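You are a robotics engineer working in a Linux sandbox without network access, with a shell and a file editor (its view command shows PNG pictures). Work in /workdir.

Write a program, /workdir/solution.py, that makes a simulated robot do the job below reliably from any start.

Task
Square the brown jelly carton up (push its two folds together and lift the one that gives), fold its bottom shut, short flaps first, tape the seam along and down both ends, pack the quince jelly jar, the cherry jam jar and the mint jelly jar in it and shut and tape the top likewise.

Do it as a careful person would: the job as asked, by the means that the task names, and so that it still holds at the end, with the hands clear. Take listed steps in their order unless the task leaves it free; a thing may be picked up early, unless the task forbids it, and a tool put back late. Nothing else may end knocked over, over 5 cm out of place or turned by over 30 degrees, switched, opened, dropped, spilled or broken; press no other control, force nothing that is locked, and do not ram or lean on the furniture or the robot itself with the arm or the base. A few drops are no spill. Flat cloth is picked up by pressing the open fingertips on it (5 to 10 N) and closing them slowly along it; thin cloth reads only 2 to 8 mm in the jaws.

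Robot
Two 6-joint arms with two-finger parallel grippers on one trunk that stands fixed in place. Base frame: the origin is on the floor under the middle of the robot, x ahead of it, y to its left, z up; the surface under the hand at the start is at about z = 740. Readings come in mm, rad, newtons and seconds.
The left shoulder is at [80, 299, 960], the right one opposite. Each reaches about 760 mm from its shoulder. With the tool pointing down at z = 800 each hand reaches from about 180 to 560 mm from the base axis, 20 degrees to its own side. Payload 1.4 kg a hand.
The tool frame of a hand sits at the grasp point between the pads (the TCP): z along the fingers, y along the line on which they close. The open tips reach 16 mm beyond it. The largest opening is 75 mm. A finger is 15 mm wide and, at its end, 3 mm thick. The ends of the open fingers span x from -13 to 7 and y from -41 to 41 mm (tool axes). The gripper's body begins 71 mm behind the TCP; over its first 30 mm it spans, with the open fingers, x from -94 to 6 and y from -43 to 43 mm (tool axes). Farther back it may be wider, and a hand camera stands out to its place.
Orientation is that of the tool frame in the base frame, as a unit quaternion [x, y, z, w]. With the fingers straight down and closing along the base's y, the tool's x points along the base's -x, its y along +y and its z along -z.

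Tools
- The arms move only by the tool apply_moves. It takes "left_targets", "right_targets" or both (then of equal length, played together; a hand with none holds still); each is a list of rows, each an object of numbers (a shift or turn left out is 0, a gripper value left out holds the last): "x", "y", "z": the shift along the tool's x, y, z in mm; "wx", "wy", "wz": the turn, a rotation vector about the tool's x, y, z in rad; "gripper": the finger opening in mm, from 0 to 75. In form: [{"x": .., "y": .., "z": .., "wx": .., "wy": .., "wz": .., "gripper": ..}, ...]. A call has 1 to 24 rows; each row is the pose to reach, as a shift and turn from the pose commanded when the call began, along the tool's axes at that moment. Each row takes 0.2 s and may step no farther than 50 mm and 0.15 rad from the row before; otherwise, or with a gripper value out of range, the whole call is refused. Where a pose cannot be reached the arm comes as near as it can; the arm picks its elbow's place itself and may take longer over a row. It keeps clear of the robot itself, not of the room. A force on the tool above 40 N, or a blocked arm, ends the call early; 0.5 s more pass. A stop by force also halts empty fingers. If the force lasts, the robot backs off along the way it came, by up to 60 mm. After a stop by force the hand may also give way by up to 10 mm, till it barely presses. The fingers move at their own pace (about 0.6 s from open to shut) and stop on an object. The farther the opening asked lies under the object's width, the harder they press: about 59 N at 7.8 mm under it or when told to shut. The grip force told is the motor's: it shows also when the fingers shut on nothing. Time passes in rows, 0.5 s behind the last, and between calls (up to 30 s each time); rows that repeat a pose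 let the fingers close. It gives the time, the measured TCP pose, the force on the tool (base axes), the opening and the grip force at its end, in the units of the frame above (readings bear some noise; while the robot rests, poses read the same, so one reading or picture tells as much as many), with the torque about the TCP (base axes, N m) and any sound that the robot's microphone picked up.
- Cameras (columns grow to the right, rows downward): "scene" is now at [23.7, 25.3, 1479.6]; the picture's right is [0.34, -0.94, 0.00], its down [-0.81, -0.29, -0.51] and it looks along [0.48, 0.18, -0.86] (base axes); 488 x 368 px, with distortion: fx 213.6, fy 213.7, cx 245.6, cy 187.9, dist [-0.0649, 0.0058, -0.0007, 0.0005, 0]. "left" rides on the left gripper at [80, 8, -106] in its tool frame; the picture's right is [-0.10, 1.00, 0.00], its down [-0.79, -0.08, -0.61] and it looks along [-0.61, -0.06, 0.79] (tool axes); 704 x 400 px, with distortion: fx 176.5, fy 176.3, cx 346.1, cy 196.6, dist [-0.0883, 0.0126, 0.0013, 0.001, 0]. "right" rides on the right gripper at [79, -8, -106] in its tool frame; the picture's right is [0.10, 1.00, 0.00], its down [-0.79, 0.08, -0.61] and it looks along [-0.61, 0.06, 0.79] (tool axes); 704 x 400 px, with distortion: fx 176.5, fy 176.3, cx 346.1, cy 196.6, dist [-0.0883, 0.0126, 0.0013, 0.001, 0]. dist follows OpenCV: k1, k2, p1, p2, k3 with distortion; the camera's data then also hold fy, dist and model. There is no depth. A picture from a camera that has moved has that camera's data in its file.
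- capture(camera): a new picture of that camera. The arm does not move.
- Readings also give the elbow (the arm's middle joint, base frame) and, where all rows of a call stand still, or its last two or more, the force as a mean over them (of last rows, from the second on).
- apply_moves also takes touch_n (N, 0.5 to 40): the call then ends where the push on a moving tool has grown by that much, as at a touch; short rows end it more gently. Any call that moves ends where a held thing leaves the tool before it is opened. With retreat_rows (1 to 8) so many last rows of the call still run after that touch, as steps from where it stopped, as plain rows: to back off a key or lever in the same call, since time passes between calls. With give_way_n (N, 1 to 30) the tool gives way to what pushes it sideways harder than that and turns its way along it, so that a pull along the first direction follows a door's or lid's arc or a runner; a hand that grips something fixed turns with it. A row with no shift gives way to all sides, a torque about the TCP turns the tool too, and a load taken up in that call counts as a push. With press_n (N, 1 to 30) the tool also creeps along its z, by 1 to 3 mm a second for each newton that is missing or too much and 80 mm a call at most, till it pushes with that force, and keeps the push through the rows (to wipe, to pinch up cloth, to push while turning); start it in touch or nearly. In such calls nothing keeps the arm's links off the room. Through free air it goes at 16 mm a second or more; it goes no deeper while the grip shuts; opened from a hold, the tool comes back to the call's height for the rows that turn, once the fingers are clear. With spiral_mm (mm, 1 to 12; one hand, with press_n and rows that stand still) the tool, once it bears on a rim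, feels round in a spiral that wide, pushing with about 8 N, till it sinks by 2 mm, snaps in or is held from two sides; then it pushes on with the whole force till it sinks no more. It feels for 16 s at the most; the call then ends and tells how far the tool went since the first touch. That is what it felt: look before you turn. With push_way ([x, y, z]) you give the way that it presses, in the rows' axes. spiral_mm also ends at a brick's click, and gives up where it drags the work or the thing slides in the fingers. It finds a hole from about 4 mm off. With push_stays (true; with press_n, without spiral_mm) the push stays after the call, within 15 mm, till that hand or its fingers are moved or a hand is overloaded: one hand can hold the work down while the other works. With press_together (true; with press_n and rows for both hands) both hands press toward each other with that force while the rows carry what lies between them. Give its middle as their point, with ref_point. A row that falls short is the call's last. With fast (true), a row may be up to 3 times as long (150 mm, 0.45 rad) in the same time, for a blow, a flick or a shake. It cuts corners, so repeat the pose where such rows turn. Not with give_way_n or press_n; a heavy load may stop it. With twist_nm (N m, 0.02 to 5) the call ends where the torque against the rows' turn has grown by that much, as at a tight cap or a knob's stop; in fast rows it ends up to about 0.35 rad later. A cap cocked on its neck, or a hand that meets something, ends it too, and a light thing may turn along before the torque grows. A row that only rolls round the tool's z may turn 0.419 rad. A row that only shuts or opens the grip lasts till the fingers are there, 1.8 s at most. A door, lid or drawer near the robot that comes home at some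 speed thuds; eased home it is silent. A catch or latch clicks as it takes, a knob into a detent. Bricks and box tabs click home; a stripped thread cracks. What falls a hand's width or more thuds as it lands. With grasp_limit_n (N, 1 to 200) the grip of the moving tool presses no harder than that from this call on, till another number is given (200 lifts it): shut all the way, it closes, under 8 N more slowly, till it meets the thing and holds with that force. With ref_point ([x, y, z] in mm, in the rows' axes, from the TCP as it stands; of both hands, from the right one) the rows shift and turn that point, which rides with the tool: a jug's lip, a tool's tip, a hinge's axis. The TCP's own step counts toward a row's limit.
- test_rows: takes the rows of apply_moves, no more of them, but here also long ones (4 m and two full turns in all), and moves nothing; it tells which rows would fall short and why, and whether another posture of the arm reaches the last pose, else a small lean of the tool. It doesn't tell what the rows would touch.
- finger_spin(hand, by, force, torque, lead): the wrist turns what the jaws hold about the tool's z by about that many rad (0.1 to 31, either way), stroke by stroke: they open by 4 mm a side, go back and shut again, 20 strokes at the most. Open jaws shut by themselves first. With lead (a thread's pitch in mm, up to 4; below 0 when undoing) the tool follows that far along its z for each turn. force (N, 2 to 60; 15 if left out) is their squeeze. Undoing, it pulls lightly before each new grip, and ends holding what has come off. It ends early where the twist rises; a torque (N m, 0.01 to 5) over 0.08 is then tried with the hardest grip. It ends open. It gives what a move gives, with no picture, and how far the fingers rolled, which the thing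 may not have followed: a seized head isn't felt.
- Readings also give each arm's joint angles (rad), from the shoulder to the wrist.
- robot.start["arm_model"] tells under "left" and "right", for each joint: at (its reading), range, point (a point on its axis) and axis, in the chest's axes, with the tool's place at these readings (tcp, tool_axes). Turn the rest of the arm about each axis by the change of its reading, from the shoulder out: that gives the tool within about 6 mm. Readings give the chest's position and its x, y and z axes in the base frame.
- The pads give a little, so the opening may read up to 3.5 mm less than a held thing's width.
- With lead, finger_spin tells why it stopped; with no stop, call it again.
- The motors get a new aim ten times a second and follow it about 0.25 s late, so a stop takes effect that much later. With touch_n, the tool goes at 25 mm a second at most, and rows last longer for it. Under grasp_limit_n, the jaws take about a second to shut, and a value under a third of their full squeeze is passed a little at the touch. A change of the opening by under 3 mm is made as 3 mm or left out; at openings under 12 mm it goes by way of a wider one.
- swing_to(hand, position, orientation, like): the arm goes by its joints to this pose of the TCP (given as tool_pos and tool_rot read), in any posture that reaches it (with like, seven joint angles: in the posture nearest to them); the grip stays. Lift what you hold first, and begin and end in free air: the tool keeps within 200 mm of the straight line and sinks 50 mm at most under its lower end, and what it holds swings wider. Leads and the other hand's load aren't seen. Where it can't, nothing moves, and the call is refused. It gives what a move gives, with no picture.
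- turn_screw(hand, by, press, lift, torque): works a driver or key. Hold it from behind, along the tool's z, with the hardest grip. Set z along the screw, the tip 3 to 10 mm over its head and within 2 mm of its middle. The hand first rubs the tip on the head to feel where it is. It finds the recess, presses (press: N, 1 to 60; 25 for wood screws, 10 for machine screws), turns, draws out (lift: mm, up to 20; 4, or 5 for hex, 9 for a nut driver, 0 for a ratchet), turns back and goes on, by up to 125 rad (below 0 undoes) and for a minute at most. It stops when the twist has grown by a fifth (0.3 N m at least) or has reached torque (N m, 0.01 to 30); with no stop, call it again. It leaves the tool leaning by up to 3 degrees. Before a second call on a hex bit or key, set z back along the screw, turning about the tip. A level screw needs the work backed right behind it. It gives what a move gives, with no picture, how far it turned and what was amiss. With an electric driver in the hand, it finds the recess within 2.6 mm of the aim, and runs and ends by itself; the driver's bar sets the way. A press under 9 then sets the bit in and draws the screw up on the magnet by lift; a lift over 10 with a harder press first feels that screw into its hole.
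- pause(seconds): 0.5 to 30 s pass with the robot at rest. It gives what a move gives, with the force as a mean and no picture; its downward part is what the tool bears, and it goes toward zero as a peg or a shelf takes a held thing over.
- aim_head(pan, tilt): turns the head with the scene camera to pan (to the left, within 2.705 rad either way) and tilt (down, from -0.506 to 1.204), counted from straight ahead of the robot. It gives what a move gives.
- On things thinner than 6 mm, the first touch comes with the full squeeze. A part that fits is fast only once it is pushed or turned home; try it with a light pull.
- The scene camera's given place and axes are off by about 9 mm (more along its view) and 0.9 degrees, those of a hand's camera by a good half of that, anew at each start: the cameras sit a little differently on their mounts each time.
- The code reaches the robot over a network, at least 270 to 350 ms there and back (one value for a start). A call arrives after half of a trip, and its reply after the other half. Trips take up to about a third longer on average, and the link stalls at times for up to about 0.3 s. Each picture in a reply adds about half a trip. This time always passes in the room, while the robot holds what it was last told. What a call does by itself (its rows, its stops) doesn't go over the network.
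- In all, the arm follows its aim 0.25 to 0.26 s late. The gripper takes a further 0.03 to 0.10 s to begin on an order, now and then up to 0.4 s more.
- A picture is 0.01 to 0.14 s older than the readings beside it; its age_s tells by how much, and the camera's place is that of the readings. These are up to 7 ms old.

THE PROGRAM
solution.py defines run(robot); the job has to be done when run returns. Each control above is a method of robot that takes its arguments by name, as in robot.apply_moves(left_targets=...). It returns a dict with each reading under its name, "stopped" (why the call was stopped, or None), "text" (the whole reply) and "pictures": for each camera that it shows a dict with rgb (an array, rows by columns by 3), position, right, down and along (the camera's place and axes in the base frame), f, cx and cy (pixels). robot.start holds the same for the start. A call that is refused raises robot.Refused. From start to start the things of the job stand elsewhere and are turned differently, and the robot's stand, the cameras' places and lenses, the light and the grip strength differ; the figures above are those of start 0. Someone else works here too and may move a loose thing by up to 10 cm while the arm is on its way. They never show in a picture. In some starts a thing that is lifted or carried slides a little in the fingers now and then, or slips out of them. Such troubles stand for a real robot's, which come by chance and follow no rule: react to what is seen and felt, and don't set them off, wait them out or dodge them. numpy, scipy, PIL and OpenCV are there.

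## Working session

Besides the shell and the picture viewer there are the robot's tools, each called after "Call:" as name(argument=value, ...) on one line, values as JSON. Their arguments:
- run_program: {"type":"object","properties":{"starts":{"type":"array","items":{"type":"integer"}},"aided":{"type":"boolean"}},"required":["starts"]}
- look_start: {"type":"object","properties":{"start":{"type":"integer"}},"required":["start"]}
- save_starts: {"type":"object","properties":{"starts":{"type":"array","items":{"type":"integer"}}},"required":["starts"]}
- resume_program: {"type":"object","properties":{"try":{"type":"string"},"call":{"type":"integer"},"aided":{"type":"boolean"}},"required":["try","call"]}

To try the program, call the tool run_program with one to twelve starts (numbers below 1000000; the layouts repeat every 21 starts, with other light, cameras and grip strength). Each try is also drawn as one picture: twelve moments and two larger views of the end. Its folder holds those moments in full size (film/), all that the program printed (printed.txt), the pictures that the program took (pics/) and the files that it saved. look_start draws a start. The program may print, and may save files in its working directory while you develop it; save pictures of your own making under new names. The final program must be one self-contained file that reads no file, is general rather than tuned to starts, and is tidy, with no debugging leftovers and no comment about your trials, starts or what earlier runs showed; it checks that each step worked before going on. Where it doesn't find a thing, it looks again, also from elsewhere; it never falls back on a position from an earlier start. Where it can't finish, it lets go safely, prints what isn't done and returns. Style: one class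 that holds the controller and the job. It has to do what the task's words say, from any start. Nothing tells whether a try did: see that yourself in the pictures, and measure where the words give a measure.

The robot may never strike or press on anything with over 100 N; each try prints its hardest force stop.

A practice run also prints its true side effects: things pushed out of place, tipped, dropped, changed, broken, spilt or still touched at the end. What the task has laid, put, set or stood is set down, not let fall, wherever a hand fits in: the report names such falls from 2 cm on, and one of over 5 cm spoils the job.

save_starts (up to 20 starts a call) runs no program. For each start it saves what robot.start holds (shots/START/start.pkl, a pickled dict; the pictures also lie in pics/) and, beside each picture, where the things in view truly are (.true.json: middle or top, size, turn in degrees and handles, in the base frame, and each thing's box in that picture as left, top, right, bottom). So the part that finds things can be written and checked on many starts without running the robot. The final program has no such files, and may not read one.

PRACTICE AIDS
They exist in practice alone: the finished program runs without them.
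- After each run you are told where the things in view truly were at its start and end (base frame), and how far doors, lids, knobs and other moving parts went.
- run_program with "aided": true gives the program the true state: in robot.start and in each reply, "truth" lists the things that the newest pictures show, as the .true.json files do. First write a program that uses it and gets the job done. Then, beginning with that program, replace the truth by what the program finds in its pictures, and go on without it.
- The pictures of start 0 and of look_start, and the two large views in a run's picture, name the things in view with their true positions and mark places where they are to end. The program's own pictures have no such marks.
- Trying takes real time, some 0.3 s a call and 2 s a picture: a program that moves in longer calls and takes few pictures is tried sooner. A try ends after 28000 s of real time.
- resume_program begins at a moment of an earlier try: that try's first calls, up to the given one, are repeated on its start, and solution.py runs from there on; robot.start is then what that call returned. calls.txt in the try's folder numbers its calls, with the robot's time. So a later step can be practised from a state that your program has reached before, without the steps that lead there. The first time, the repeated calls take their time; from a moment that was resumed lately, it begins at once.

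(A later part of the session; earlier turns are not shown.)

```bash
cd /workdir && sed -n 331,650p src/e_steps.py
```

```text
        raise RuntimeError('the carton does not follow to its place')

    def turn_upright(self):
        """Turns the carton in two quarter turns onto its taped bottom."""
        self.take_stock()
        if self.stance == 'stilted':
            if abs(self.carton[2] - 180) > 6:
                middle = carton_middle(self.stance, self.carton)
                self.approach(clamp(middle + 20 * UP, -EY, 150, 0, 27, 75))
                self.move(*[clamp(middle, -EY, reach, 0, 27, 75, force)
                            for reach, force in ((132, 0), (82, 0), (82, 3), (82, 3), (82, 0), (110, 0))], step=10)
                self.expect('stilted', np.r_[self.carton[:2], 180, self.carton[3:]])
                self.locate()
            middle, _, i = self.carton_frame()
            end = self.site + vec(420, 0, 853)
            self.tip_over(i, 80, 40, -50, middle, 925, end)
            self.expect('on end', np.r_[end[:2], -90, 90, np.zeros(4), np.full(4, 90)])
            self.locate()
        if self.stance == 'on end':
            middle, d, i = self.carton_frame()
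            end = self.site + vec(345, 0, 806)
            self.tip_over(d, 80, 40, -42, middle - 14 * i, 885, end)
            self.expect('upright', np.r_[end[:2], 180, 90, np.full(4, 90), np.zeros(4)])
            self.park()
            self.locate()
        if self.stance != 'upright':
            raise RuntimeError('the carton has not turned')

    # ------------------------------------------------------------ flaps

    def read_flaps(self, flaps, least, most):
        view = self.look('scene')
        for flap in flaps:
            self.estimate[CARTON[8 + flap]] = flap_angle(view, self.stance, self.carton, flap, least, most)
        return self.carton[8:][list(flaps)]

    def fold_short_flaps(self):
        self.drag(395, 0, 90)
        middle, d, _ = self.carton_frame()

        def push(left, left_force, right, right_force, out=0):
            ways = {}
            for hand, angle, force in (('left', left, left_force), ('right', right, right_force)):
                inward = -SIDE[hand] * d
                tip, _, outward = hinged(middle + SHORT_HINGE * UP - HALF_LENGTH * inward, inward, angle, 55, out)
                slope = np.interp(angle, [0, 90, 98, 150], [60, 45, 35, 20])
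                ways[hand] = fingertip(tip, leaning(inward, slope), 20, -force * outward)
            return ways

        start, crease = self.carton[[9, 11]], CREASE[self.stance]
        self.approach(push(start[0], 0, start[1], 0, 45))
        self.move(push(start[0], 0, start[1], 0, 15), *[push(*row) for row in FOLD + crease if row[0] >= start.min()])
        self.wait(5 + 3 * self.tries)
        self.move(*[push(*row) for row in crease[::-1]], *[push(a, 0, a, 0) for a in (80, 60, 45)], push(45, 0, 45, 0, 40))
        self.estimate[CARTON[[9, 11]]] = 90 if self.stance == 'stilted' else 62, 90
        self.park()
        self.locate()
        if (self.read_flaps((1, 3), 0, 110) < (76 if self.stance == 'stilted' else 45, 76)).any():
            raise RuntimeError('a short flap springs back')

    def long_flap(self, hand):
        """A hand's work on the long flap on its side: its push is corrected by how far the fingertip lags."""
        middle, d, i = self.carton_frame()
        inward = SIDE[hand] * i
        hinge = middle + LONG_HINGE * UP - HALF_WIDTH * inward + (50 if self.packed else 35) * d
        return SimpleNamespace(hand=hand, hinge=hinge, inward=inward, toward=heading(-65 * SIDE[hand]), push=0, pull=0,
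                               start=max(self.carton[9 + SIDE[hand]] - 8, 0))

    def on_flap(self, flap, angle, out=0, force=None):
        flap.tip, flap.along, flap.outward = hinged(flap.hinge, flap.inward, angle, 55, out)
        if force is None:
            force = NONE if out else flap.pull * flap.along - (7.7 * min(angle / 21, 1) + flap.push) * flap.outward
        return fingertip(flap.tip, leaning(flap.toward, np.interp(angle, [0, 90], [70, 52])), 0, force)

    def fold_long(self, flaps, beside=lambda angle: {}):
        """Folds long flaps level; beside gives the way of a hand that meanwhile holds something down."""
        self.move({flap.hand: self.on_flap(flap, flap.start, 8) for flap in flaps})
        for angle in (0, 8, 16, 26, 38, 50, 62, 74, 85):
            ways = {flap.hand: self.on_flap(flap, max(angle, flap.start), 4 * (angle < flap.start)) for flap in flaps}
            self.move(ways | beside(angle))
            for flap in flaps:
                lag = flap.tip - self.felt(flap.hand)
                flap.push = np.clip(flap.push - 0.18 * lag @ flap.outward, -3, 5)
                flap.pull = np.clip(flap.pull + 0.18 * lag @ flap.along, -1.2, 1.2)
        self.move({flap.hand: self.on_flap(flap, 90, force=-9 * UP) for flap in flaps})

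    def fold_in_turn(self, left, right):
        """Folds the long flaps one by one, as the near short flap has to be held down on the jars."""
        middle, d, i = self.carton_frame()

        def near(angle, force=0, out=0, sideways=0):
            tip, _, outward = hinged(middle + SHORT_HINGE * UP + HALF_LENGTH * d - 30 * i, -d, angle, 34, out)
            return fingertip(tip, leaning(-d, np.interp(angle, [55, 90], [35, 15])), 0, sideways * i - force * outward)

        def brace(angle):
            return 4 * min(1, angle / 16) * cos(angle)

        def holding(angle):
            slope, force = (np.interp(angle, [50, 74], ends) for ends in ((33, 52), (20, 9)))
            return fingertip(tip, leaning(right.toward, slope), 0, -force * UP - brace(angle) * (angle < 55) * i)

        self.approach({'left': near(55, 0, 70), 'right': self.on_flap(right, 0, 50)})
        self.follow('left', near(55, 0, 10), near(62, 2), near(75, 6), near(90, 10), near(98, 20), step=12)
        self.fold_long([right], lambda angle: {'left': near(98, 20, 0, brace(angle))})
        tip, outside = self.felt('right'), self.on_flap(left, 0, 50)
        self.follow('left', near(98), near(90, 0, 115), backed(outside, 70), outside)
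        self.follow('right', fingertip(tip, leaning(right.toward, 44), 0, -11 * UP), holding(0))
        self.fold_long([left], lambda angle: {'right': holding(angle)})

    def fold_long_flaps(self):
        """Folds both long flaps. The left hand then spreads its fingers over the two, and the right one is free."""
        left, right = map(self.long_flap, HANDS)
        if self.packed and right.start < 15:
            self.fold_in_turn(left, right)
        else:
            self.approach({flap.hand: self.on_flap(flap, flap.start, 40) for flap in (left, right)})
            self.fold_long([left, right])
        tip = self.felt('left')

        def spread(opening, roll, force, shared=0, slope=50):
            R = turn(left.toward, roll) @ leaning(left.toward, slope)
            way = fingertip(tip - opening / 2 * R[:, 1], R, opening, -force * UP)
            return way._replace(point=TIP + opening / 2 * (1 - shared) * EY)

        self.follow('left', *[spread(opening, -15, 9) for opening in (0, 12, 24, 36, 48, 56, 56)], spread(56, -6, 9),
                    spread(56, 0, 9), spread(56, 0, 12, 0.7))
        at = self.felt('right')
        self.follow('right', *[fingertip(at - out * right.inward + up * UP, leaning(right.toward, 52))
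                               for out, up in ((0, 0), (20, 25), (130, 100))])
        self.follow('left', spread(56, 0, 13, 1, 40), spread(56, 0, 18, 1, 28))
        self.estimate[CARTON[UPPER_FLAPS]] = 90
        if self.read_flaps((0, 2), 30, 100).min() < 62:
            raise RuntimeError('a long flap springs back')
        self.estimate[CARTON[UPPER_FLAPS]] = 90

    # ------------------------------------------------------------ taping

    def choose_gun_stand(self):
        """Finds a pose for the gun, out of the way of the work, from which it can be taken with the grip for taping."""
        spots = GRID[::2, ::2][((self.free > 55) & (norm((GRID - FOOT['right'])[..., :2]) < 600))[::2, ::2]]
        poses = [(level(spot, GUN_HEIGHT), lying_axes(yaw)) for spot in spots for yaw in range(-60, 121, 15)]
        balls = np.array([gun_balls(*pose)[:, :3] for pose in poses])
        costs = np.maximum(self.in_the_way(balls).max(1), 0) + np.maximum(35 - self.on_map(self.table, balls), 0).mean(1)
        costs += 20 * self.on_map(self.hidden, balls).mean(1) + [0.1 * norm(at - self.gun[0]) for at, _ in poses]
        cheap = np.argsort(costs)[:1500]
        grips = [on_gun(*poses[k], TAPING_GRIP) for k in cheap]
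        rooms = self.room('right', [[grip, *run_up(grip)] for grip in grips], 'all')
        cheap = cheap[np.argsort(costs[cheap] - np.minimum(rooms, 25) + 1e3 * (rooms < 5))][:np.sum(rooms >= 5)]
        for k in cheap[:100]:
            carries = gun_carries(self.gun, poses[k])
            if self.room('right', [ways for _, _, ways in carries], 'all').max() > 10:
                grip = on_gun(*poses[k], TAPING_GRIP)
                joints = [self.solve('right', way.p, way.R)[0] for way in (grip, *run_up(grip), *self.best(carries, 'all')[1])]
                hands = [np.column_stack(self.balls('right', q, grip.grip)) for q in joints]
                self.gun_stand, self.gun_room = poses[k], np.concatenate([gun_balls(*poses[k]), *hands])
                return
        raise RuntimeError('there is no place for the tape gun')

    def take_gun(self, grip):
        """Looks at the gun again from above the grip, and picks it up."""
        self.travel('right', run_up(on_gun(*self.gun, grip))[0])
        handle = self.gun[0] + self.gun[1] @ HANDLE
        for camera in ('right', 'scene'):
            guns = [gun for gun in find_gun(self.look(camera), handle, 90) if gun.axes[2, 2] * self.gun[1][2, 2] > 0]
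            if guns and norm(guns[0].at - self.gun[0]) < 25:
                break
        else:
            raise RuntimeError('the tape gun is not where it was')
        at, axes = self.gun = guns[0].at, guns[0].axes
        self.pick('right', on_gun(at, axes, grip), 200, 22, gun_balls(at, axes), GUN_WEIGHT, at + axes @ GUN_BALANCE)

    def carry_gun(self, at, axes):
        for _ in range(3):
            self.find_gun()
            if norm(at - self.gun[0]) < 25 and angle_between(axes, self.gun[1]) < 0.2:
                return
            start, end = self.best(gun_carries(self.gun, (at, axes)), 'gun')[1][:2]
            self.take_gun(start._replace(p=(start.p - self.gun[0]) @ self.gun[1], R=self.gun[1].T @ start.R))
            self.put_gun(end, (at, axes))
        raise RuntimeError('the tape gun does not stay where it is laid')

    def return_gun(self):
        if self.gun_home:
            self.carry_gun(*self.gun_home)

    def put_gun(self, way, pose):
        self.gun = None
        try:
            self.put('right', way)
        finally:
            self.gun = pose
        self.park('right')

    def seal(self, x):
        """Shuts the long flaps and tapes them."""
        self.take_stock()
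        self.carry_gun(*self.gun_stand)
        if self.tries:
            self.read_flaps((0, 2), 0, 90)
        self.drag(x, 10, 150, 14 if self.carton[8] < 20 else 30)
        try:
            self.fold_long_flaps()
            self.tape()
        except RuntimeError:
            self.estimate[CARTON[[8, 10]]] = np.minimum(self.carton[[8, 10]], 45)
            raise
        self.check_tape()

    def tape(self):
        """Takes the gun and tapes up the far end, along the seam and down the near end."""
        middle, d, i = self.carton_frame()
        top, drift = middle + 52 * UP, np.zeros(3)
        lever = (ROLLER - TAPING_GRIP.p) @ TAPING_GRIP.R

        def roll(along, up, tilt, ahead=0, down=0):
            axes = rolling_axes(d, tilt)
            way = on_gun(top + along * d + up * UP + drift - axes @ ROLLER, axes, TAPING_GRIP)
            return way._replace(grip=None, force=ahead * d - down * UP, point=lever)

        def run(rows, steer=False):
            for group in [[row] for row in rows] if steer else [rows]:
                self.follow('right', *[roll(*row) for row in group], step=5, swing=0.06)
                if steer:
                    lag = top + group[0][0] * d + group[0][1] * UP - self.felt('right', lever)
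                    drift[:] += 0.6 * np.clip(lag - (lag @ d) * d * bool(group[0][3]), -10, 10)

        def beside(up, force=NONE):
            return fingertip(top + (2.5 + up) * UP - 52 * i + 20 * d, leaning(heading(-105), 45), 0, force)

        self.take_gun(TAPING_GRIP)
        origin, self.gun = self.gun, None
        try:
            self.travel('right', roll(-180, -45, -4))
            top += (3 - 1.4 * self.gun_shift()[2]) * i
            self.follow('right', roll(-158, -LEG, -8), step=12)
            run(TO_WALL, True)
            run(FIRST_END)
            held = self.goal['left']
            self.follow('left', backed(held, 0), backed(held, 25), beside(25), beside(2), beside(0, -18 * UP), step=12)
            run(SEAM)
            run(OVER_EDGE, True)
            self.follow('left', beside(0, 3 * d - 19 * UP))
            self.snapped = False
            run(LAST_END)
            for tilt in (34, 28, 22):
                if tilt > 30 or not self.snapped:
                    run([(125, -LEG, tilt, -5, 0)])
            run([(150, -LEG, 30), (170, 12 - LEG, 30)])
            self.follow('left', beside(0), beside(30))
            self.park('left')
        except RuntimeError:
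            self.gun = origin
            raise
        self.put_gun(on_gun(*origin, TAPING_GRIP), origin)

    def gun_shift(self):
        """How the gun sits in the fingers; the roller is off by more than the hub, being farther from them."""
        view = self.look('right')
        p, R = true_chain('right', self.errors('right'), view.q, view.loads)[:2]
        axes = R @ TAPING_GRIP.R.T
        shift = hub_shift(view, p - axes @ TAPING_GRIP.p, axes)
        if norm(shift) > 9:
            raise RuntimeError('the tape gun has slid in the fingers')
        return shift

    def check_tape(self):
        """Looks whether the tape lies along the seam and down both ends."""
        self.locate()
        middle, d, i = self.carton_frame()
        top = middle + 53 * UP
        shares = [taped(self.look('scene'), top, d, i, (-100, 100))]
        for hand in HANDS:
            edge = top + 113 * SIDE[hand] * d
            for way in self.viewpoints(hand, edge - 25 * UP, 1, -SIDE[hand] * d, 55):
                self.travel(hand, way)
                shares.append(taped(self.look(hand), edge, -UP, i, (10, 32)))
            self.park()
        if np.any(np.array(shares) < 0.7):
            raise RuntimeError('the tape does not hold')

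    # ------------------------------------------------------------ the whole job

    def steps(self):
        return [('find the carton', self.find_flat_carton), ('calibrate', self.calibrate),
                ('find the jars and the tape gun', self.survey), ('find a place for the tape gun', self.choose_gun_stand),
                ('make room', self.slide), ('lay the tape gun ready', lambda: self.carry_gun(*self.gun_stand)),
                ('calibrate there', self.calibrate),
                ('square the carton up', self.square_up), ('turn it bottom up', self.stand_up),
                ("fold the bottom's short flaps", self.fold_short_flaps), ('shut and tape the bottom', self.seal, 437),
                ('turn the carton upright', self.turn_upright),
                *[(f'pack the {name} jar', self.pack, name) for name in SLOTS],
                ("fold the top's short flaps", self.fold_short_flaps), ('shut and tape the top', self.seal, 450),
                ('put the tape gun back', self.return_gun),
                ('take the hands clear', self.park)]

    def attempt(self, step, *arguments):
        """Tries a step a few times, and tells what went wrong last if it never works."""
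        for self.tries in range(TRIES):
            trouble = failure(step, *arguments)
            if not trouble or all(failure(self.withdraw) for _ in range(TRIES)):
                break
        return trouble

    def work(self):
        """Does the steps in their order; after one that fails for good, only those that tidy up."""
        undone, steps = [], self.steps()
        for words, *step in steps:
            if undone and (words, *step) not in steps[-2:]:
                undone.append(words)
            elif trouble := self.attempt(*step):
                undone.append(f'{words} ({trouble})')
        if undone:
            print('Not done:', '; '.join(undone))


def run(robot):
    CartonPacker(robot).work()
```

```bash
cd /workdir && cat dev/hook.py && cat t/lib.py && cat t/sum.sh && cat v.py && cat t/ed.py
```

```text
import pickle, glob, os, traceback, time, json
import sys, types
sys.modules['waymod'] = types.ModuleType('waymod'); sys.modules['waymod'].Way = Way; Way.__module__ = 'waymod'
np.set_printoptions(precision=1, suppress=True, linewidth=200)
START = int(os.getcwd().split('start')[-1].split('_')[0]) if 'start' in os.getcwd() else -1


class Rec:
    def __init__(s, robot):
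        s._r = robot; s.start = robot.start; s.Refused = robot.Refused; s._f = open('calls.pkl', 'wb'); s.n = 0; s.truth = robot.start.get('truth', [])
        s._dump('start', {}, robot.start)
    def _dump(s, name, kw, r):
        pickle.dump((name, kw, r), s._f); s._f.flush()
    def __getattr__(s, name):
        def f(**kw):
            try: r = getattr(s._r, name)(**kw)
            except s.Refused as e:
                LOG('REFUSED', name, str(e)[:300]); raise
            s.n += 1; s._dump(name, kw, r)
            if 'truth' in r: s.truth = r['truth']
            extra = [l for l in r['text'].split('\n') if not l.startswith(('left_', 'right_', 'chest', 'head', 'clock', 'stops so far')) and 'joints allow' not in l and l.strip() and l.replace('rip', '').strip(', ') != 'heard:']
            if name != 'capture' and (extra or r.get('stopped')): LOG('   !! #%d' % s.n, name, str(r.get('stopped'))[:200], [e[:220] for e in extra])
            return r
        return f


LOGF = None; SEEN = {}
def LOG(*a): print(*a, file=LOGF, flush=True)


def true_state(things, psi_hint=None):
    T = {t['name'].replace('brown jelly carton ', ''): t for t in things}
    a = [T[k]['now'] if k != 'back wall' else 180 - T[k]['now'] for k in ('left wall', 'right wall', 'back wall') if k in T]
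    deg = a[0] if a else 90; e = vec(cos(deg), 0, sin(deg)); mid = {'front': -75 * e, 'right': 110 * EX, 'back': 75 * e, 'left': -110 * EX}; A = []; B = []; fl = []
    for k, m in mid.items():
        h = 50.5 if k in ('front', 'back') else 46.75
        if k + ' wall' in T: A.append(m * 1.015); B.append(T[k + ' wall']['centre'])
        for e2, sg in (('bottom', -1), ('top', 1)):
            n = '%s %s flap' % (k, e2)
            if n in T: A.append(m + sg * h * EY); B.append(T[n]['pivot']); fl.append('%s%s=%d' % (k[0], e2[0], T[n]['now']))
    if 'brown jelly carton' in T: A.append(mid['front']); B.append(T['brown jelly carton']['centre'])
    if len(A) < 3: return None
    A = np.array(A); B = np.array(B, float); R = Rotation.align_vectors(B - B.mean(0), A - A.mean(0))[0].as_matrix(); o = B.mean(0) - R @ A.mean(0)
    psi = bearing(R[:, 0]) if abs(R[2, 0]) < .9 else bearing(R[:, 1]) - 90
    if psi_hint is not None: psi = psi_hint + wrap(psi - psi_hint, 180)
    return o, psi, deg, np.degrees(np.arccos(np.abs(R[2]).max())), ' '.join(f for f in fl if not f.endswith('=0'))


def logging(f):
    def g(*a):
        r = f(*a); LOG('  ' + f.__name__, r); return r
    return g


taped, hub_shift = logging(taped), logging(hub_shift)


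class Dev(CartonPacker):
    snapped = False
    verbose = False
    def tr(self):
        t = true_state(self.robot.truth, self.carton[2])
        return 'true %s %.1f open %.0f tilt %.0f %s' % t if t else ''
    def tthings(self):
        return ' '.join('%s%s%s' % (t['name'].split()[0][:4], np.array(t['centre']).astype(int), ('t%d' % t['tilt'] if t.get('tilt') else '') + ('y%d' % t['yaw'] if 'gun' in t['name'] else '')) for t in self.robot.truth if 'jar' in t['name'] or 'gun' in t['name'])
    def once(self, text, key, value):
        old = SEEN.get(key); SEEN[key] = value
        if old is None or len(old) != len(value) or len(value) and np.abs(old - value).max() > 3: LOG('  #%d' % self.robot.n, text)
    def measure(self, view):
        f = super().measure(view)
        self.once('measure %s %.2f %s %s | %s' % (view.name, f[0], f[1], f[2][:4], self.tr()), 'm', np.r_[f[2][:4], 25 * f[0]]); return f
    def pop_open(self):
        fit = self.fit
        def logged(*a):
            f = fit(*a); LOG('  fit %.2f' % f[0], f[2][:4]); return f
        self.fit = logged
        try: super().pop_open()
        finally: del self.fit
    def count_as_packed(self, *a):
        r = super().count_as_packed(*a); LOG('  packed', r, self.packed, self.tthings()); return r
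    def read_flaps(self, *a):
        f = super().read_flaps(*a); LOG('  flaps', f, self.tr()); return f
    def find_jars(self):
        super().find_jars(); self.once('jars ' + ' '.join('%s%s' % (k[:4], v[:2]) for k, v in self.jars.items()) + ' | ' + self.tthings(), 'j', np.ravel(list(self.jars.values())))
    def find_gun(self):
        super().find_gun(); self.once('gun %s %.0f %.0f | %s' % (self.gun[0].round(-0), bearing(self.gun[1][:, 0]), self.gun[1][2, 2], self.tthings().split('] ')[-1]), 'g', self.gun[0])
    def pick(self, hand, way, *a):
        LOG('  #%d pick' % self.robot.n, hand, way.p, 'z', way.R[:, 2].round(2).tolist(), '|', self.tthings())
        super().pick(hand, way, *a); LOG('    width', self.opening(hand))
    def release(self, hand, way):
        LOG('  #%d release' % self.robot.n, hand, way.p, 'width', self.opening(hand)); super().release(hand, way)
    def route(self, hand, start, end, opening):
        t = time.process_time(); r = super().route(hand, start, end, opening)
        if len(r) > 2 or time.process_time() - t > 1: LOG('  route', hand, len(r), '%.1fs' % (time.process_time() - t), chain(hand, end)[0])
        return r
    def aim(self, hand, q, forces=()):
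        m = np.minimum(q - LOWER, UPPER - q)
        if m.min() < self.worst[0]: self.worst = (m.min(), hand, m.argmin(), chain(hand, q)[0])
        return super().aim(hand, q, forces)
    def play(self, tracks, **o):
        if self.worst[0] < 0: LOG('  LIMIT %.2f' % self.worst[0], *self.worst[1:])
        self.worst = (9,)
        super().play(tracks, **o)
        if self.verbose: LOG('    #%d' % self.robot.n, *['%s %s lag %s' % (h[0], self.goal[h].p.round(), (self.felt(h) - self.goal[h].p - self.goal[h].R @ TIP).round()) for h in tracks], self.tr())
    def withdraw(self):
        try: super().withdraw()
        except Exception as e:
            LOG('WITHDRAW FAILED', e); raise
    def survey(self):
        super().survey(); LOG('  site', self.site)
        cv2.imwrite('map.png', np.dstack([np.minimum(self.table, 255), np.minimum(self.free * 2, 255), 255 * (self.table > 0)]).astype(np.uint8)[::-1, ::-1])
    def work(self, first=0, last=99):
        self.worst = (9,); self.first = first; self.last = last; self.index = first - 1
        super().work()
    def steps(self):
        return super().steps()[self.first:self.last]
    def attempt(self, step, *a):
        self.index += 1
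        pickle.dump(({k: v for k, v in self.__dict__.items() if k != 'robot'}, self.robot.n), open('state_%02d.pkl' % self.index, 'wb'))
        LOG('== %d %s call %d t=%.0f cpu=%.0f' % (self.index, CartonPacker.steps(self)[self.index][0], self.robot.n, self.reading['clock'], time.process_time()))
        self.verbose = self.index in VERBOSE
        return super().attempt(self.logged(step), *a)
    def logged(self, step):
        def f(*a):
            try: step(*a)
            except Exception as e:
                LOG('TROUBLE #%d' % self.robot.n, str(e)[:200], ['%s:%d' % (f.name, f.lineno) for f in traceback.extract_tb(sys.exc_info()[2])][1:]); raise
        return f


def run(robot):
    global LOGF
    LOGF = open('log.txt', 'w')
    job = Dev(Rec(robot)) if not RESUME else Dev.__new__(Dev)
    first = 0
    if RESUME:
        job.robot = Rec(robot); first = RESUME[-1]
        state, job.robot.n = pickle.load(open(glob.glob('/workdir/runs/%s*start%d/state_%02d.pkl' % (RESUME[0], START, RESUME[1]))[0], 'rb'))
        job.__dict__.update(state)
        for k in ('table', 'free', 'hidden'):
            a = getattr(job, k)
            if a is not None and a.shape == (161, 161): setattr(job, k, np.pad(a[30:150], ((0, 0), (20, 20)), 'edge'))
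        if isinstance(job.packed, list): job.packed = {n: vec(*SLOTS[n][:2]) for n in job.packed}
    try:
        job.work(first, LAST)
    except Exception:
        LOG(traceback.format_exc()); raise
    job.index += 1
    pickle.dump(({k: v for k, v in job.__dict__.items() if k != 'robot'}, job.robot.n), open('state_%02d.pkl' % job.index, 'wb'))
    LOG('== END call %d t=%.0f' % (job.robot.n, job.reading['clock']))


NOTE = LOG
import pickle,glob,sys,time
exec(open('/workdir/src/a_geometry.py').read()); exec(open('/workdir/src/b_vision.py').read())
np.set_printoptions(precision=1,suppress=True,linewidth=190)
def load(n):
    d=sorted(glob.glob('/workdir/runs/%s'%n) or glob.glob('/workdir/runs/%s*'%n))[-1]
    out=[]; f=open(d+'/calls.pkl','rb')
    while True:
        try: out.append(pickle.load(f))
        except EOFError: return out
def reading(r,h): return np.array(r[h+'_tool_pos']),Rotation.from_quat(r[h+'_tool_rot']).as_matrix()
def mounts(start):
    M={'scene':(NONE,np.eye(3))}
    for h in HANDS:
        v=make_view(start['pictures'][h]); p,R=reading(start,h); M[h]=(R.T@(v.eye-p),R.T@v.axes)
    return M
def view_of(pic,name,last,M,est):
    v=make_view(pic); v.name=name; v.mount=M[name]; v.told=(v.eye,v.axes); v.loads=[]; v.rgb=pic['rgb']
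    if name!='scene':
        R=v.axes@M[name][1].T; v.q=solve(name,v.eye-R@M[name][0],R)[0]
    place_camera(v,est); C=[];Rr=[]
    for h in HANDS:
        c,r=arm_balls(true_chain(h,est[PARTS[h]],solve(h,*reading(last,h))[0]),last[h+'_grip_width'])
        if h==name: c,r=c[:8],r[:8]
        C.append(c);Rr.append(r)
    v.balls=(np.concatenate(C),np.concatenate(Rr)); return v
def truth_flat(r):
    for t in r.get('truth',[]):
        if t['name']=='brown jelly carton inside':
            return np.r_[(np.array(t['top'])+turn(UP,t['yaw'])@[75,44,0])[:2],t['yaw']]
def draw(v,panels,im=None,sc=2):
    im=cv2.resize(v.rgb[...,::-1].copy(),None,fx=sc,fy=sc,interpolation=cv2.INTER_CUBIC)
    rim,lift,pts,across,off=match_outline(v,panels,3)
    for p,o in zip(project(v,pts),off): cv2.circle(im,tuple(np.round((p+.5)*sc-.5).astype(int)),1,(0,255,0) if abs(o)<1.2 else (0,0,255),-1)
    return im
def sheet(ims,cols,name='/workdir/tmp/m.png'):
    h=max(i.shape[0] for i in ims); w=max(i.shape[1] for i in ims); M=np.zeros(((len(ims)+cols-1)//cols*h,cols*w,3),np.uint8)
    for k,i in enumerate(ims): M[k//cols*h:k//cols*h+i.shape[0],k%cols*w:k%cols*w+i.shape[1]]=i
    cv2.imwrite(name,M)
def truth_state(r,psi_hint=None):
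    """stance, state from the truth; unknown flaps nan"""
    T={t['name'].replace('brown jelly carton ',''):t for t in r.get('truth',[])}
    a=[T[k]['now'] if k!='back wall' else 180-T[k]['now'] for k in('left wall','right wall','back wall') if k in T]
    deg=a[0] if a else 90; e=vec(cos(deg),0,sin(deg)); mid={'front':-75*e,'right':110*EX,'back':75*e,'left':-110*EX}; A=[];B=[];fl=[]
    for k,m in mid.items():
        h=50.5 if k in('front','back') else 46.75
        if k+' wall' in T: A.append(m*1.015); B.append(T[k+' wall']['centre'])
        for e2,sg in(('bottom',-1),('top',1)):
            n='%s %s flap'%(k,e2)
            if n in T: A.append(m+sg*h*EY); B.append(T[n]['pivot']); fl.append((np.array(T[n]['pivot']),T[n]['now']))
    if 'brown jelly carton' in T: A.append(mid['front']); B.append(T['brown jelly carton']['centre'])
    if len(A)<3: return None,None
    A=np.array(A);B=np.array(B,float); R=Rotation.align_vectors(B-B.mean(0),A-A.mean(0))[0].as_matrix(); o=B.mean(0)-R@A.mean(0)
    if R[2,2]>.99: stance='lying'; psi=bearing(R[:,0])
    elif abs(R[2,1])>.99:
        stance='stilted' if o[2]>830 else 'upright'; psi=bearing(R[:,0])
        if psi_hint is not None: psi=psi_hint+wrap(psi-psi_hint,180)
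        else: psi=psi%180 if psi%180>45 else psi%180+180
        if R[2,1]<0: deg=180-deg
    elif abs(R[2,0])>.99: stance='on end'; psi=bearing(R[:,1])-90
    else: return 'tilted',np.r_[o,deg]
    st=np.r_[o[:2],psi,deg,np.zeros(8)]; P=carton_panels(stance,st); hinge=P[4:,0]+P[4:,1]/2; st[4:]=np.nan
    for p,now in fl: st[4+norm(hinge-p).argmin()]=now
    if abs(carton_middle(stance,st)[2]-o[2])>6: return 'lifted',np.r_[o,deg]
    return stance,st
import json
def start_views(cams=('scene','left','right')):
    for k in range(20):
        S=pickle.load(open('/workdir/shots/%d/start.pkl'%k,'rb')); M=mounts(S)
        for cam in cams:
            yield 's%d'%k,view_of(S['pictures'][cam],cam,S,M,np.zeros(54)),json.load(open('/workdir/shots/%d/pics/000_%s.true.json'%(k,cam)))['things']
def run_views(run,cams=('scene','left','right')):
    D=load(run); M=mounts(D[0][2])
    for name,kw,r in D:
        if 'left_tool_pos' in r: last=r
        if name=='capture' and kw['camera'] in cams: yield run,view_of(r['pictures'][kw['camera']],kw['camera'],last,M,np.zeros(54)),r['truth']
for d in runs/$1_start*; do echo "--- $d $(grep '== END' $d/log.txt)"; awk '/^== /{s=$2} /TROUBLE|LIMIT|WITHDRAW|REFUSED|Traceback|Error/{print s": "$0} /!!/ && !/snap/ && !/stopped in row/{print s": "$0}' $d/log.txt | cut -c1-${2:-170} | head -${3:-14}; echo "   $(grep -E 'taped|flaps \[|hub_shift' $d/log.txt | sed 's/ true .*//; s/  */ /g' | cut -c1-32 | tr -d '\n')"; done
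#!/usr/bin/env python3
"""v.py run cols scale name[:x0,y0,x1,y1] ...  (hand pictures are turned by 180 degrees; crop applies after turning)"""
import sys,glob,cv2,numpy as np
run=sorted(glob.glob('/workdir/runs/%s*'%sys.argv[1]))[-1] if sys.argv[1]!='L' else sorted(glob.glob('/workdir/runs/*'),key=lambda x:int(x.split('/')[-1].split('_')[0]))[-1]
cols=int(sys.argv[2]); sc=float(sys.argv[3]); ims=[]
for a in sys.argv[4:]:
    n,_,crop=a.partition(':')
    for f in sorted(glob.glob(run+'/pics/'+n+'*.png')) or sorted(glob.glob(run+'/'+n+'*.png')):
        if '000_' in f and n.startswith('*'): continue
        i=cv2.imread(f)
        if '/pics/' in f and 'scene' not in f: i=cv2.rotate(i,cv2.ROTATE_180)
        if crop:
            x0,y0,x1,y1=map(int,crop.split(',')); i=i[y0:y1,x0:x1]
        i=cv2.resize(i,None,fx=sc,fy=sc,interpolation=cv2.INTER_CUBIC if sc>1 else cv2.INTER_AREA)
        cv2.putText(i,f.split('/')[-1][:-4],(3,14),cv2.FONT_HERSHEY_SIMPLEX,0.5,(0,255,255),1)
        ims.append(i)
h=max(i.shape[0] for i in ims); w=max(i.shape[1] for i in ims); rows=(len(ims)+cols-1)//cols
M=np.zeros((rows*h,min(cols,len(ims))*w,3),np.uint8)
for k,i in enumerate(ims):
    r,c=divmod(k,cols); M[r*h:r*h+i.shape[0],c*w:c*w+i.shape[1]]=i
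cv2.imwrite('/workdir/tmp/m.png',M); print(run,len(ims),M.shape)

def sub(f,a,b,n=1):
    s=open('/workdir/src/'+f).read(); assert s.count(a)>=1,(f,a); open('/workdir/src/'+f,'w').write(s.replace(a,b) if n==0 else s.replace(a,b,n))
def between(f,a,b,new):
    s=open('/workdir/src/'+f).read(); i=s.index(a); j=s.index(b,i); open('/workdir/src/'+f,'w').write(s[:i]+new+s[j:])
```

```bash
cd /workdir && for s in 39 41 45; do echo "=== $s"; cut -c1-220 runs/073_start$s/log.txt | head -60; done
```

```text
=== 39
== 0 find the carton call 0 t=0 cpu=1
  #6 measure scene 0.85 lying [ 462.2 -114.2  -75.3    2. ] | true [ 468.8 -110.2  746.5] -75.3 open 2 tilt 1 
== 1 calibrate call 6 t=7 cpu=1
  #32 measure scene 0.92 lying [ 458.  -113.9  -75.1    2. ] | true [ 468.8 -110.2  746.5] -75.3 open 2 tilt 1 
== 2 find the jars and the tape gun call 57 t=107 cpu=6
  #66 jars quin[630.2 175.2] cher[451.  225.2] mint[ 313.1 -172.5] | quin[640 177 776] cher[465 223 776] mint[ 316 -172  776] blue[ 539 -506  769]y10
  #67 gun [ 537. -505.  769.] 11 1 | blue[ 539 -506  769]y10
  site [0. 0. 0.]
== 3 find a place for the tape gun call 67 t=121 cpu=7
== 4 make room call 67 t=121 cpu=8
  #67 measure scene 0.92 lying [ 461.9 -111.5  -74.8    2. ] | 
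  #67 jars quin[630.2 175.2] cher[457.6 219.4] mint[ 313.1 -172.5] | quin[640 177 776] cher[465 223 776] mint[ 316 -172  776] blue[ 539 -506  769]y10
  #70 pick right [ 312.8 -173.9  785. ] z [0.0, 0.0, -1.0] | quin[640 177 776] cher[465 223 776] mint[ 316 -172  776] blue[ 539 -506  769]y10
    width 53.1
  #76 release right [ 240. -500.  785.] width 53.1
  #84 pick left [449.1 223.1 785. ] z [0.0, -0.0, -1.0] | quin[640 177 776] cher[465 223 776] mint[ 240 -499  776] blue[ 539 -506  769]y10
    width 53.4
  #90 release left [340. 500. 785.] width 53.4
  #98 pick left [631.1 179.3 792. ] z [0.56, -0.12, -0.82] | quin[640 177 776] cher[358 501 776] mint[ 240 -499  776] blue[ 539 -506  769]y10
    width 52.2
  #104 release left [240.   0. 792.] width 52.2
  #112 pick left [238.    6.4 785. ] z [0.0, -0.0, -1.0] | quin[248   8 776] cher[358 501 776] mint[ 240 -499  776] blue[ 539 -506  769]y10
    width 53.4
   !! #118 apply_moves stopped in row 5 (left hand): the held thing left the tool; the commanded pose is now the measured one ['stopped in row 5 (left hand): the held thing left the tool; the commanded pose is now the me
TROUBLE #118 stopped in row 5 (left hand): the held thing left the tool; the commanded pose is now the measured one ['slide:1423', 'take_stock:1271', 'clear_jars:1350', 'shift_jar:1321', 'put:1028', 'travel:992', 'play:2
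  #141 jars quin[346.5 170.2] cher[335.8 495.9] mint[ 235.9 -498. ] | quin[347 114 767]t90 cher[358 501 776] mint[ 240 -499  776] blue[ 539 -506  769]y10
TROUBLE #146 the jar is not where it was ['slide:1423', 'take_stock:1271', 'clear_jars:1350', 'shift_jar:1318', 'take_jar:1301']
  #151 jars quin[330.2 172.2] cher[337.2 495.2] mint[ 235.6 -498.8] | quin[347 114 767]t90 cher[358 501 776] mint[ 240 -499  776] blue[ 539 -506  769]y10
TROUBLE #155 the jar is not where it was ['slide:1423', 'take_stock:1271', 'clear_jars:1350', 'shift_jar:1318', 'take_jar:1301']
  #160 jars quin[321. 170.] cher[336.6 495.5] mint[ 235.6 -498.2] | quin[347 114 767]t90 cher[358 501 776] mint[ 240 -499  776] blue[ 539 -506  769]y10
TROUBLE #164 the jar is not where it was ['slide:1423', 'take_stock:1271', 'clear_jars:1350', 'shift_jar:1318', 'take_jar:1301']
  #169 jars quin[328.  174.8] cher[337.9 496.2] mint[ 235.6 -498.6] | quin[347 114 767]t90 cher[358 501 776] mint[ 240 -499  776] blue[ 539 -506  769]y10
TROUBLE #173 the jar is not where it was ['slide:1423', 'take_stock:1271', 'clear_jars:1350', 'shift_jar:1318', 'take_jar:1301']
== 5 lay the tape gun ready call 175 t=294 cpu=24
== 6 calibrate there call 176 t=294 cpu=25
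== END call 176 t=294
=== 41
== 0 find the carton call 0 t=0 cpu=1
  #6 measure scene 0.93 lying [ 413.8   37.3 -138.6    2. ] | 
== 1 calibrate call 6 t=8 cpu=1
  #32 measure scene 0.96 lying [ 416.3   33.6 -138.7    2. ] | 
== 2 find the jars and the tape gun call 59 t=113 cpu=6
  #68 jars quin[418.4 257.1] cher[573.5 263.9] mint[ 311.5 -196.5] | quin[413 246 776] cher[569 252 776] mint[ 303 -209  776] blue[ 539 -406  769]y10
  #69 gun [ 557. -391.  769.] 12 1 | blue[ 539 -406  769]y10
  site [0. 0. 0.]
== 3 find a place for the tape gun call 69 t=127 cpu=8
== 4 make room call 69 t=127 cpu=8
  #69 measure scene 0.97 lying [ 424.7   40.5 -137.8    2. ] | 
  #69 jars quin[419.6 253. ] cher[575.1 262.8] mint[ 311.5 -196.5] | quin[413 246 776] cher[569 252 776] mint[ 303 -209  776] blue[ 539 -406  769]y10
TROUBLE #73 the jar is not where it was ['slide:1423', 'take_stock:1271', 'clear_jars:1350', 'shift_jar:1318', 'take_jar:1301']
  #80 jars quin[419.6 253. ] cher[575.1 262.8] mint[ 361.2 -255.4] | quin[413 246 776] cher[569 252 776] mint[ 346 -266  776] blue[ 539 -406  769]y10
  #83 pick right [ 356.6 -259.2  785. ] z [0.0, 0.0, -1.0] | quin[413 246 776] cher[569 252 776] mint[ 346 -266  776] blue[ 539 -406  769]y10
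    width 53.3
  #89 release right [ 240. -520.  785.] width 53.3
  #97 pick left [418.8 255.4 785. ] z [0.0, -0.0, -1.0] | quin[413 246 776] cher[569 252 776] mint[ 224 -523  776] blue[ 539 -406  769]y10
    width 53.0
   !! #103 apply_moves stopped in row 4 (left hand): the held thing left the tool; the commanded pose is now the measured one ['stopped in row 4 (left hand): the held thing left the tool; the commanded pose is now the me
TROUBLE #103 stopped in row 4 (left hand): the held thing left the tool; the commanded pose is now the measured one ['slide:1423', 'take_stock:1271', 'clear_jars:1350', 'shift_jar:1321', 'put:1028', 'travel:992', 'play:2
  #107 release left [418.8 255.4 785. ] width 0.0
TROUBLE #196 a jar is not to be seen ['slide:1423', 'take_stock:1269', 'find_jars:2004', 'find_jars:1245']
TROUBLE #279 a jar is not to be seen ['slide:1423', 'take_stock:1269', 'find_jars:2004', 'find_jars:1245']
TROUBLE #382 a jar is not to be seen ['slide:1423', 'take_stock:1269', 'find_jars:2004', 'find_jars:1245']
== 5 lay the tape gun ready call 384 t=694 cpu=36
== 6 calibrate there call 385 t=694 cpu=37
== END call 385 t=694
=== 45
== 0 find the carton call 0 t=0 cpu=1
  #6 measure scene 0.00 lying [450.   0. -90.   2.] | true [ 514.6 -205.8  747.6] -82.6 open 2 tilt 1 
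  #8 measure left 0.68 lying [ 528.8 -218.7  -78.8    2. ] | true [ 514.6 -205.7  747.1] -82.6 open 2 tilt 1 
== 1 calibrate call 8 t=11 cpu=1
  #8 measure scene 0.00 lying [ 528.8 -218.7  -78.8    2. ] | true [ 514.6 -205.7  747.1] -82.6 open 2 tilt 1 
  #8 measure left 0.68 lying [ 528.8 -218.5  -78.8    2. ] | true [ 514.6 -205.7  747.1] -82.6 open 2 tilt 1 
  #33 measure scene 0.00 lying [ 528.8 -218.5  -78.8    2. ] | true [ 514.6 -205.7  747.1] -82.6 open 2 tilt 1 
  #35 measure scene 0.00 lying [ 530.1 -213.1  -83.     2. ] | true [ 514.6 -205.7  747.1] -82.6 open 2 tilt 1 
  #37 measure left 0.86 lying [ 521.8 -201.5  -82.4    2. ] | true [ 514.6 -205.7  747.1] -82.6 open 2 tilt 1 
  #62 measure scene 0.00 lying [ 521.8 -201.5  -82.4    2. ] | true [ 514.6 -205.7  747.1] -82.6 open 2 tilt 1 
== 2 find the jars and the tape gun call 63 t=122 cpu=7
  #68 jars quin[326.4 -61.1] cher[ 346.  -121.2] mint[ 428.4 -466.5] | quin[ 329 -117  776] cher[556  61 776] mint[ 435 -468  776] blue[ 539 -606  769]y10
  #72 gun [ 534. -602.  769.] 12 1 | blue[ 539 -606  769]y10
  site [0. 0. 0.]
== 3 find a place for the tape gun call 73 t=135 cpu=10
== 4 make room call 73 t=135 cpu=10
  #73 measure scene 0.00 lying [ 506.8 -203.6  -81.7    2. ] | true [ 514.6 -205.7  747.1] -82.6 open 2 tilt 1 
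  #75 measure left 0.86 lying [ 521.4 -201.2  -82.4    2. ] | true [ 514.6 -205.7  747.1] -82.6 open 2 tilt 1 
  #77 jars quin[327.  -64.5] cher[ 346.  -121.2] mint[ 427.1 -465.4] | quin[ 329 -117  776] cher[556  61 776] mint[ 435 -468  776] blue[ 539 -606  769]y10
  #81 gun [ 531. -600.  769.] 14 1 | blue[ 539 -606  769]y10
TROUBLE #85 the jar is not where it was ['slide:1423', 'take_stock:1271', 'clear_jars:1350', 'shift_jar:1318', 'take_jar:1301']
  #88 measure scene 0.00 lying [ 521.4 -201.2  -82.4    2. ] | true [ 514.6 -205.7  747.1] -82.6 open 2 tilt 1 
  #90 measure left 0.85 lying [ 521.9 -200.9  -82.3    2. ] | true [ 514.6 -205.7  747.1] -82.6 open 2 tilt 1 
  #96 gun [ 538. -603.  769.] 12 1 | blue[ 539 -606  769]y10
TROUBLE #100 the jar is not where it was ['slide:1423', 'take_stock:1271', 'clear_jars:1350', 'shift_jar:1318', 'take_jar:1301']
  #103 measure scene 0.00 lying [ 521.9 -200.9  -82.3    2. ] | true [ 514.6 -205.7  747.1] -82.6 open 2 tilt 1 
  #105 measure left 0.86 lying [ 521.7 -201.2  -82.3    2. ] | true [ 514.6 -205.7  747.1] -82.6 open 2 tilt 1 
  #107 jars quin[326.8 -60.8] cher[ 346.1 -121.1] mint[ 429.1 -465.8] | quin[ 329 -117  776] cher[556  61 776] mint[ 435 -468  776] blue[ 539 -606  769]y10
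TROUBLE #115 the jar is not where it was ['slide:1423', 'take_stock:1271', 'clear_jars:1350', 'shift_jar:1318', 'take_jar:1301']
  #118 measure scene 0.00 lying [ 521.7 -201.2  -82.3    2. ] | true [ 514.6 -205.7  747.1] -82.6 open 2 tilt 1 
  #120 measure left 0.85 lying [ 521.6 -201.1  -82.3    2. ] | true [ 514.6 -205.7  747.1] -82.6 open 2 tilt 1 
TROUBLE #135 the jar is not where it was ['slide:1423', 'take_stock:1271', 'clear_jars:1350', 'shift_jar:1318', 'take_jar:1301']
  #138 measure scene 0.00 lying [ 521.6 -201.1  -82.3    2. ] | true [ 514.6 -205.7  747.1] -82.6 open 2 tilt 1 
  #140 measure left 0.86 lying [ 521.2 -201.2  -82.4    2. ] | true [ 514.6 -205.7  747.1] -82.6 open 2 tilt 1 
TROUBLE #150 the jar is not where it was ['slide:1423', 'take_stock:1271', 'clear_jars:1350', 'shift_jar:1318', 'take_jar:1301']
== 5 lay the tape gun ready call 152 t=270 cpu=29
== 6 calibrate there call 161 t=288 cpu=32
== END call 161 t=288
```

```bash
cd /workdir && ls runs/073_start45/pics | head -40; python3 v.py 073_start45 2 1.5 000_scene 00[1-9]_scene 2>&1 | tail -1
```

```text
000_left.json
000_left.png
000_right.json
000_right.png
000_scene.json
000_scene.png
007_scene.json
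007_scene.png
009_left.json
009_left.png
013_left.json
013_left.png
018_left.json
018_left.png
022_left.json
022_left.png
026_left.json
026_left.png
030_left.json
030_left.png
034_left.json
034_left.png
039_left.json
039_left.png
042_scene.json
042_scene.png
044_scene.json
044_scene.png
046_left.json
046_left.png
050_right.json
050_right.png
054_right.json
054_right.png
058_right.json
058_right.png
062_right.json
062_right.png
066_right.json
066_right.png
/workdir/runs/073_start45 2 (552, 1464, 3)
```

View /workdir/tmp/m.png

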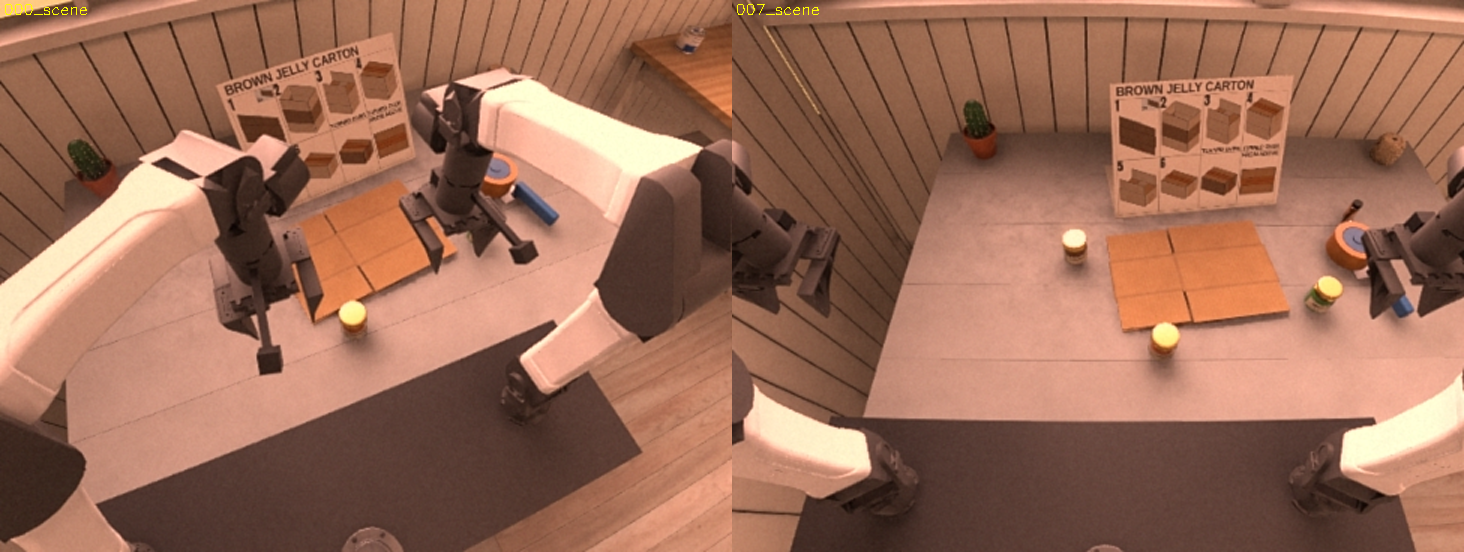

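Call:
save_starts(starts=[500,501,502,503,504,505,506,507,508,509,510,511,512,513,514,515,516,517,518,519])

```text
shots/500: start.pkl, pics/000_scene.true.json, pics/000_right.true.json, pics/000_left.true.json
shots/501: start.pkl, pics/000_scene.true.json, pics/000_right.true.json, pics/000_left.true.json
shots/502: start.pkl, pics/000_scene.true.json, pics/000_right.true.json, pics/000_left.true.json
shots/503: start.pkl, pics/000_scene.true.json, pics/000_right.true.json, pics/000_left.true.json
shots/504: start.pkl, pics/000_scene.true.json, pics/000_right.true.json, pics/000_left.true.json
shots/505: start.pkl, pics/000_scene.true.json, pics/000_right.true.json, pics/000_left.true.json
shots/506: start.pkl, pics/000_scene.true.json, pics/000_right.true.json, pics/000_left.true.json
shots/507: start.pkl, pics/000_scene.true.json, pics/000_right.true.json, pics/000_left.true.json
shots/508: start.pkl, pics/000_scene.true.json, pics/000_right.true.json, pics/000_left.true.json
shots/509: start.pkl, pics/000_scene.true.json, pics/000_right.true.json, pics/000_left.true.json
shots/510: start.pkl, pics/000_scene.true.json, pics/000_right.true.json, pics/000_left.true.json
shots/511: start.pkl, pics/000_scene.true.json, pics/000_right.true.json, pics/000_left.true.json
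shots/512: start.pkl, pics/000_scene.true.json, pics/000_right.true.json, pics/000_left.true.json
shots/513: start.pkl, pics/000_scene.true.json, pics/000_right.true.json, pics/000_left.true.json
shots/514: start.pkl, pics/000_scene.true.json, pics/000_right.true.json, pics/000_left.true.json
shots/515: start.pkl, pics/000_scene.true.json, pics/000_right.true.json, pics/000_left.true.json
shots/516: start.pkl, pics/000_scene.true.json, pics/000_right.true.json, pics/000_left.true.json
shots/517: start.pkl, pics/000_scene.true.json, pics/000_right.true.json, pics/000_left.true.json
shots/518: start.pkl, pics/000_scene.true.json, pics/000_right.true.json, pics/000_left.true.json
shots/519: start.pkl, pics/000_scene.true.json, pics/000_right.true.json, pics/000_left.true.json
```

Call:
save_starts(starts=[520,521,522,523,524,525,526,527,528,529,530,531,532,533,534,535,536,537,538,539])

```text
shots/520: start.pkl, pics/000_scene.true.json, pics/000_right.true.json, pics/000_left.true.json
shots/521: start.pkl, pics/000_scene.true.json, pics/000_right.true.json, pics/000_left.true.json
shots/522: start.pkl, pics/000_scene.true.json, pics/000_right.true.json, pics/000_left.true.json
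shots/523: start.pkl, pics/000_scene.true.json, pics/000_right.true.json, pics/000_left.true.json
shots/524: start.pkl, pics/000_scene.true.json, pics/000_right.true.json, pics/000_left.true.json
shots/525: start.pkl, pics/000_scene.true.json, pics/000_right.true.json, pics/000_left.true.json
shots/526: start.pkl, pics/000_scene.true.json, pics/000_right.true.json, pics/000_left.true.json
shots/527: start.pkl, pics/000_scene.true.json, pics/000_right.true.json, pics/000_left.true.json
shots/528: start.pkl, pics/000_scene.true.json, pics/000_right.true.json, pics/000_left.true.json
shots/529: start.pkl, pics/000_scene.true.json, pics/000_right.true.json, pics/000_left.true.json
shots/530: start.pkl, pics/000_scene.true.json, pics/000_right.true.json, pics/000_left.true.json
shots/531: start.pkl, pics/000_scene.true.json, pics/000_right.true.json, pics/000_left.true.json
shots/532: start.pkl, pics/000_scene.true.json, pics/000_right.true.json, pics/000_left.true.json
shots/533: start.pkl, pics/000_scene.true.json, pics/000_right.true.json, pics/000_left.true.json
shots/534: start.pkl, pics/000_scene.true.json, pics/000_right.true.json, pics/000_left.true.json
shots/535: start.pkl, pics/000_scene.true.json, pics/000_right.true.json, pics/000_left.true.json
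shots/536: start.pkl, pics/000_scene.true.json, pics/000_right.true.json, pics/000_left.true.json
shots/537: start.pkl, pics/000_scene.true.json, pics/000_right.true.json, pics/000_left.true.json
shots/538: start.pkl, pics/000_scene.true.json, pics/000_right.true.json, pics/000_left.true.json
shots/539: start.pkl, pics/000_scene.true.json, pics/000_right.true.json, pics/000_left.true.json
```

Call:
save_starts(starts=[540,541,542,543,544,545,546,547,548,549,550,551,552,553,554,555,556,557,558,559])

```text
shots/540: start.pkl, pics/000_scene.true.json, pics/000_right.true.json, pics/000_left.true.json
shots/541: start.pkl, pics/000_scene.true.json, pics/000_right.true.json, pics/000_left.true.json
shots/542: start.pkl, pics/000_scene.true.json, pics/000_right.true.json, pics/000_left.true.json
shots/543: start.pkl, pics/000_scene.true.json, pics/000_right.true.json, pics/000_left.true.json
shots/544: start.pkl, pics/000_scene.true.json, pics/000_right.true.json, pics/000_left.true.json
shots/545: start.pkl, pics/000_scene.true.json, pics/000_right.true.json, pics/000_left.true.json
shots/546: start.pkl, pics/000_scene.true.json, pics/000_right.true.json, pics/000_left.true.json
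shots/547: start.pkl, pics/000_scene.true.json, pics/000_right.true.json, pics/000_left.true.json
shots/548: start.pkl, pics/000_scene.true.json, pics/000_right.true.json, pics/000_left.true.json
shots/549: start.pkl, pics/000_scene.true.json, pics/000_right.true.json, pics/000_left.true.json
shots/550: start.pkl, pics/000_scene.true.json, pics/000_right.true.json, pics/000_left.true.json
shots/551: start.pkl, pics/000_scene.true.json, pics/000_right.true.json, pics/000_left.true.json
shots/552: start.pkl, pics/000_scene.true.json, pics/000_right.true.json, pics/000_left.true.json
shots/553: start.pkl, pics/000_scene.true.json, pics/000_right.true.json, pics/000_left.true.json
shots/554: start.pkl, pics/000_scene.true.json, pics/000_right.true.json, pics/000_left.true.json
shots/555: start.pkl, pics/000_scene.true.json, pics/000_right.true.json, pics/000_left.true.json
shots/556: start.pkl, pics/000_scene.true.json, pics/000_right.true.json, pics/000_left.true.json
shots/557: start.pkl, pics/000_scene.true.json, pics/000_right.true.json, pics/000_left.true.json
shots/558: start.pkl, pics/000_scene.true.json, pics/000_right.true.json, pics/000_left.true.json
shots/559: start.pkl, pics/000_scene.true.json, pics/000_right.true.json, pics/000_left.true.json
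```

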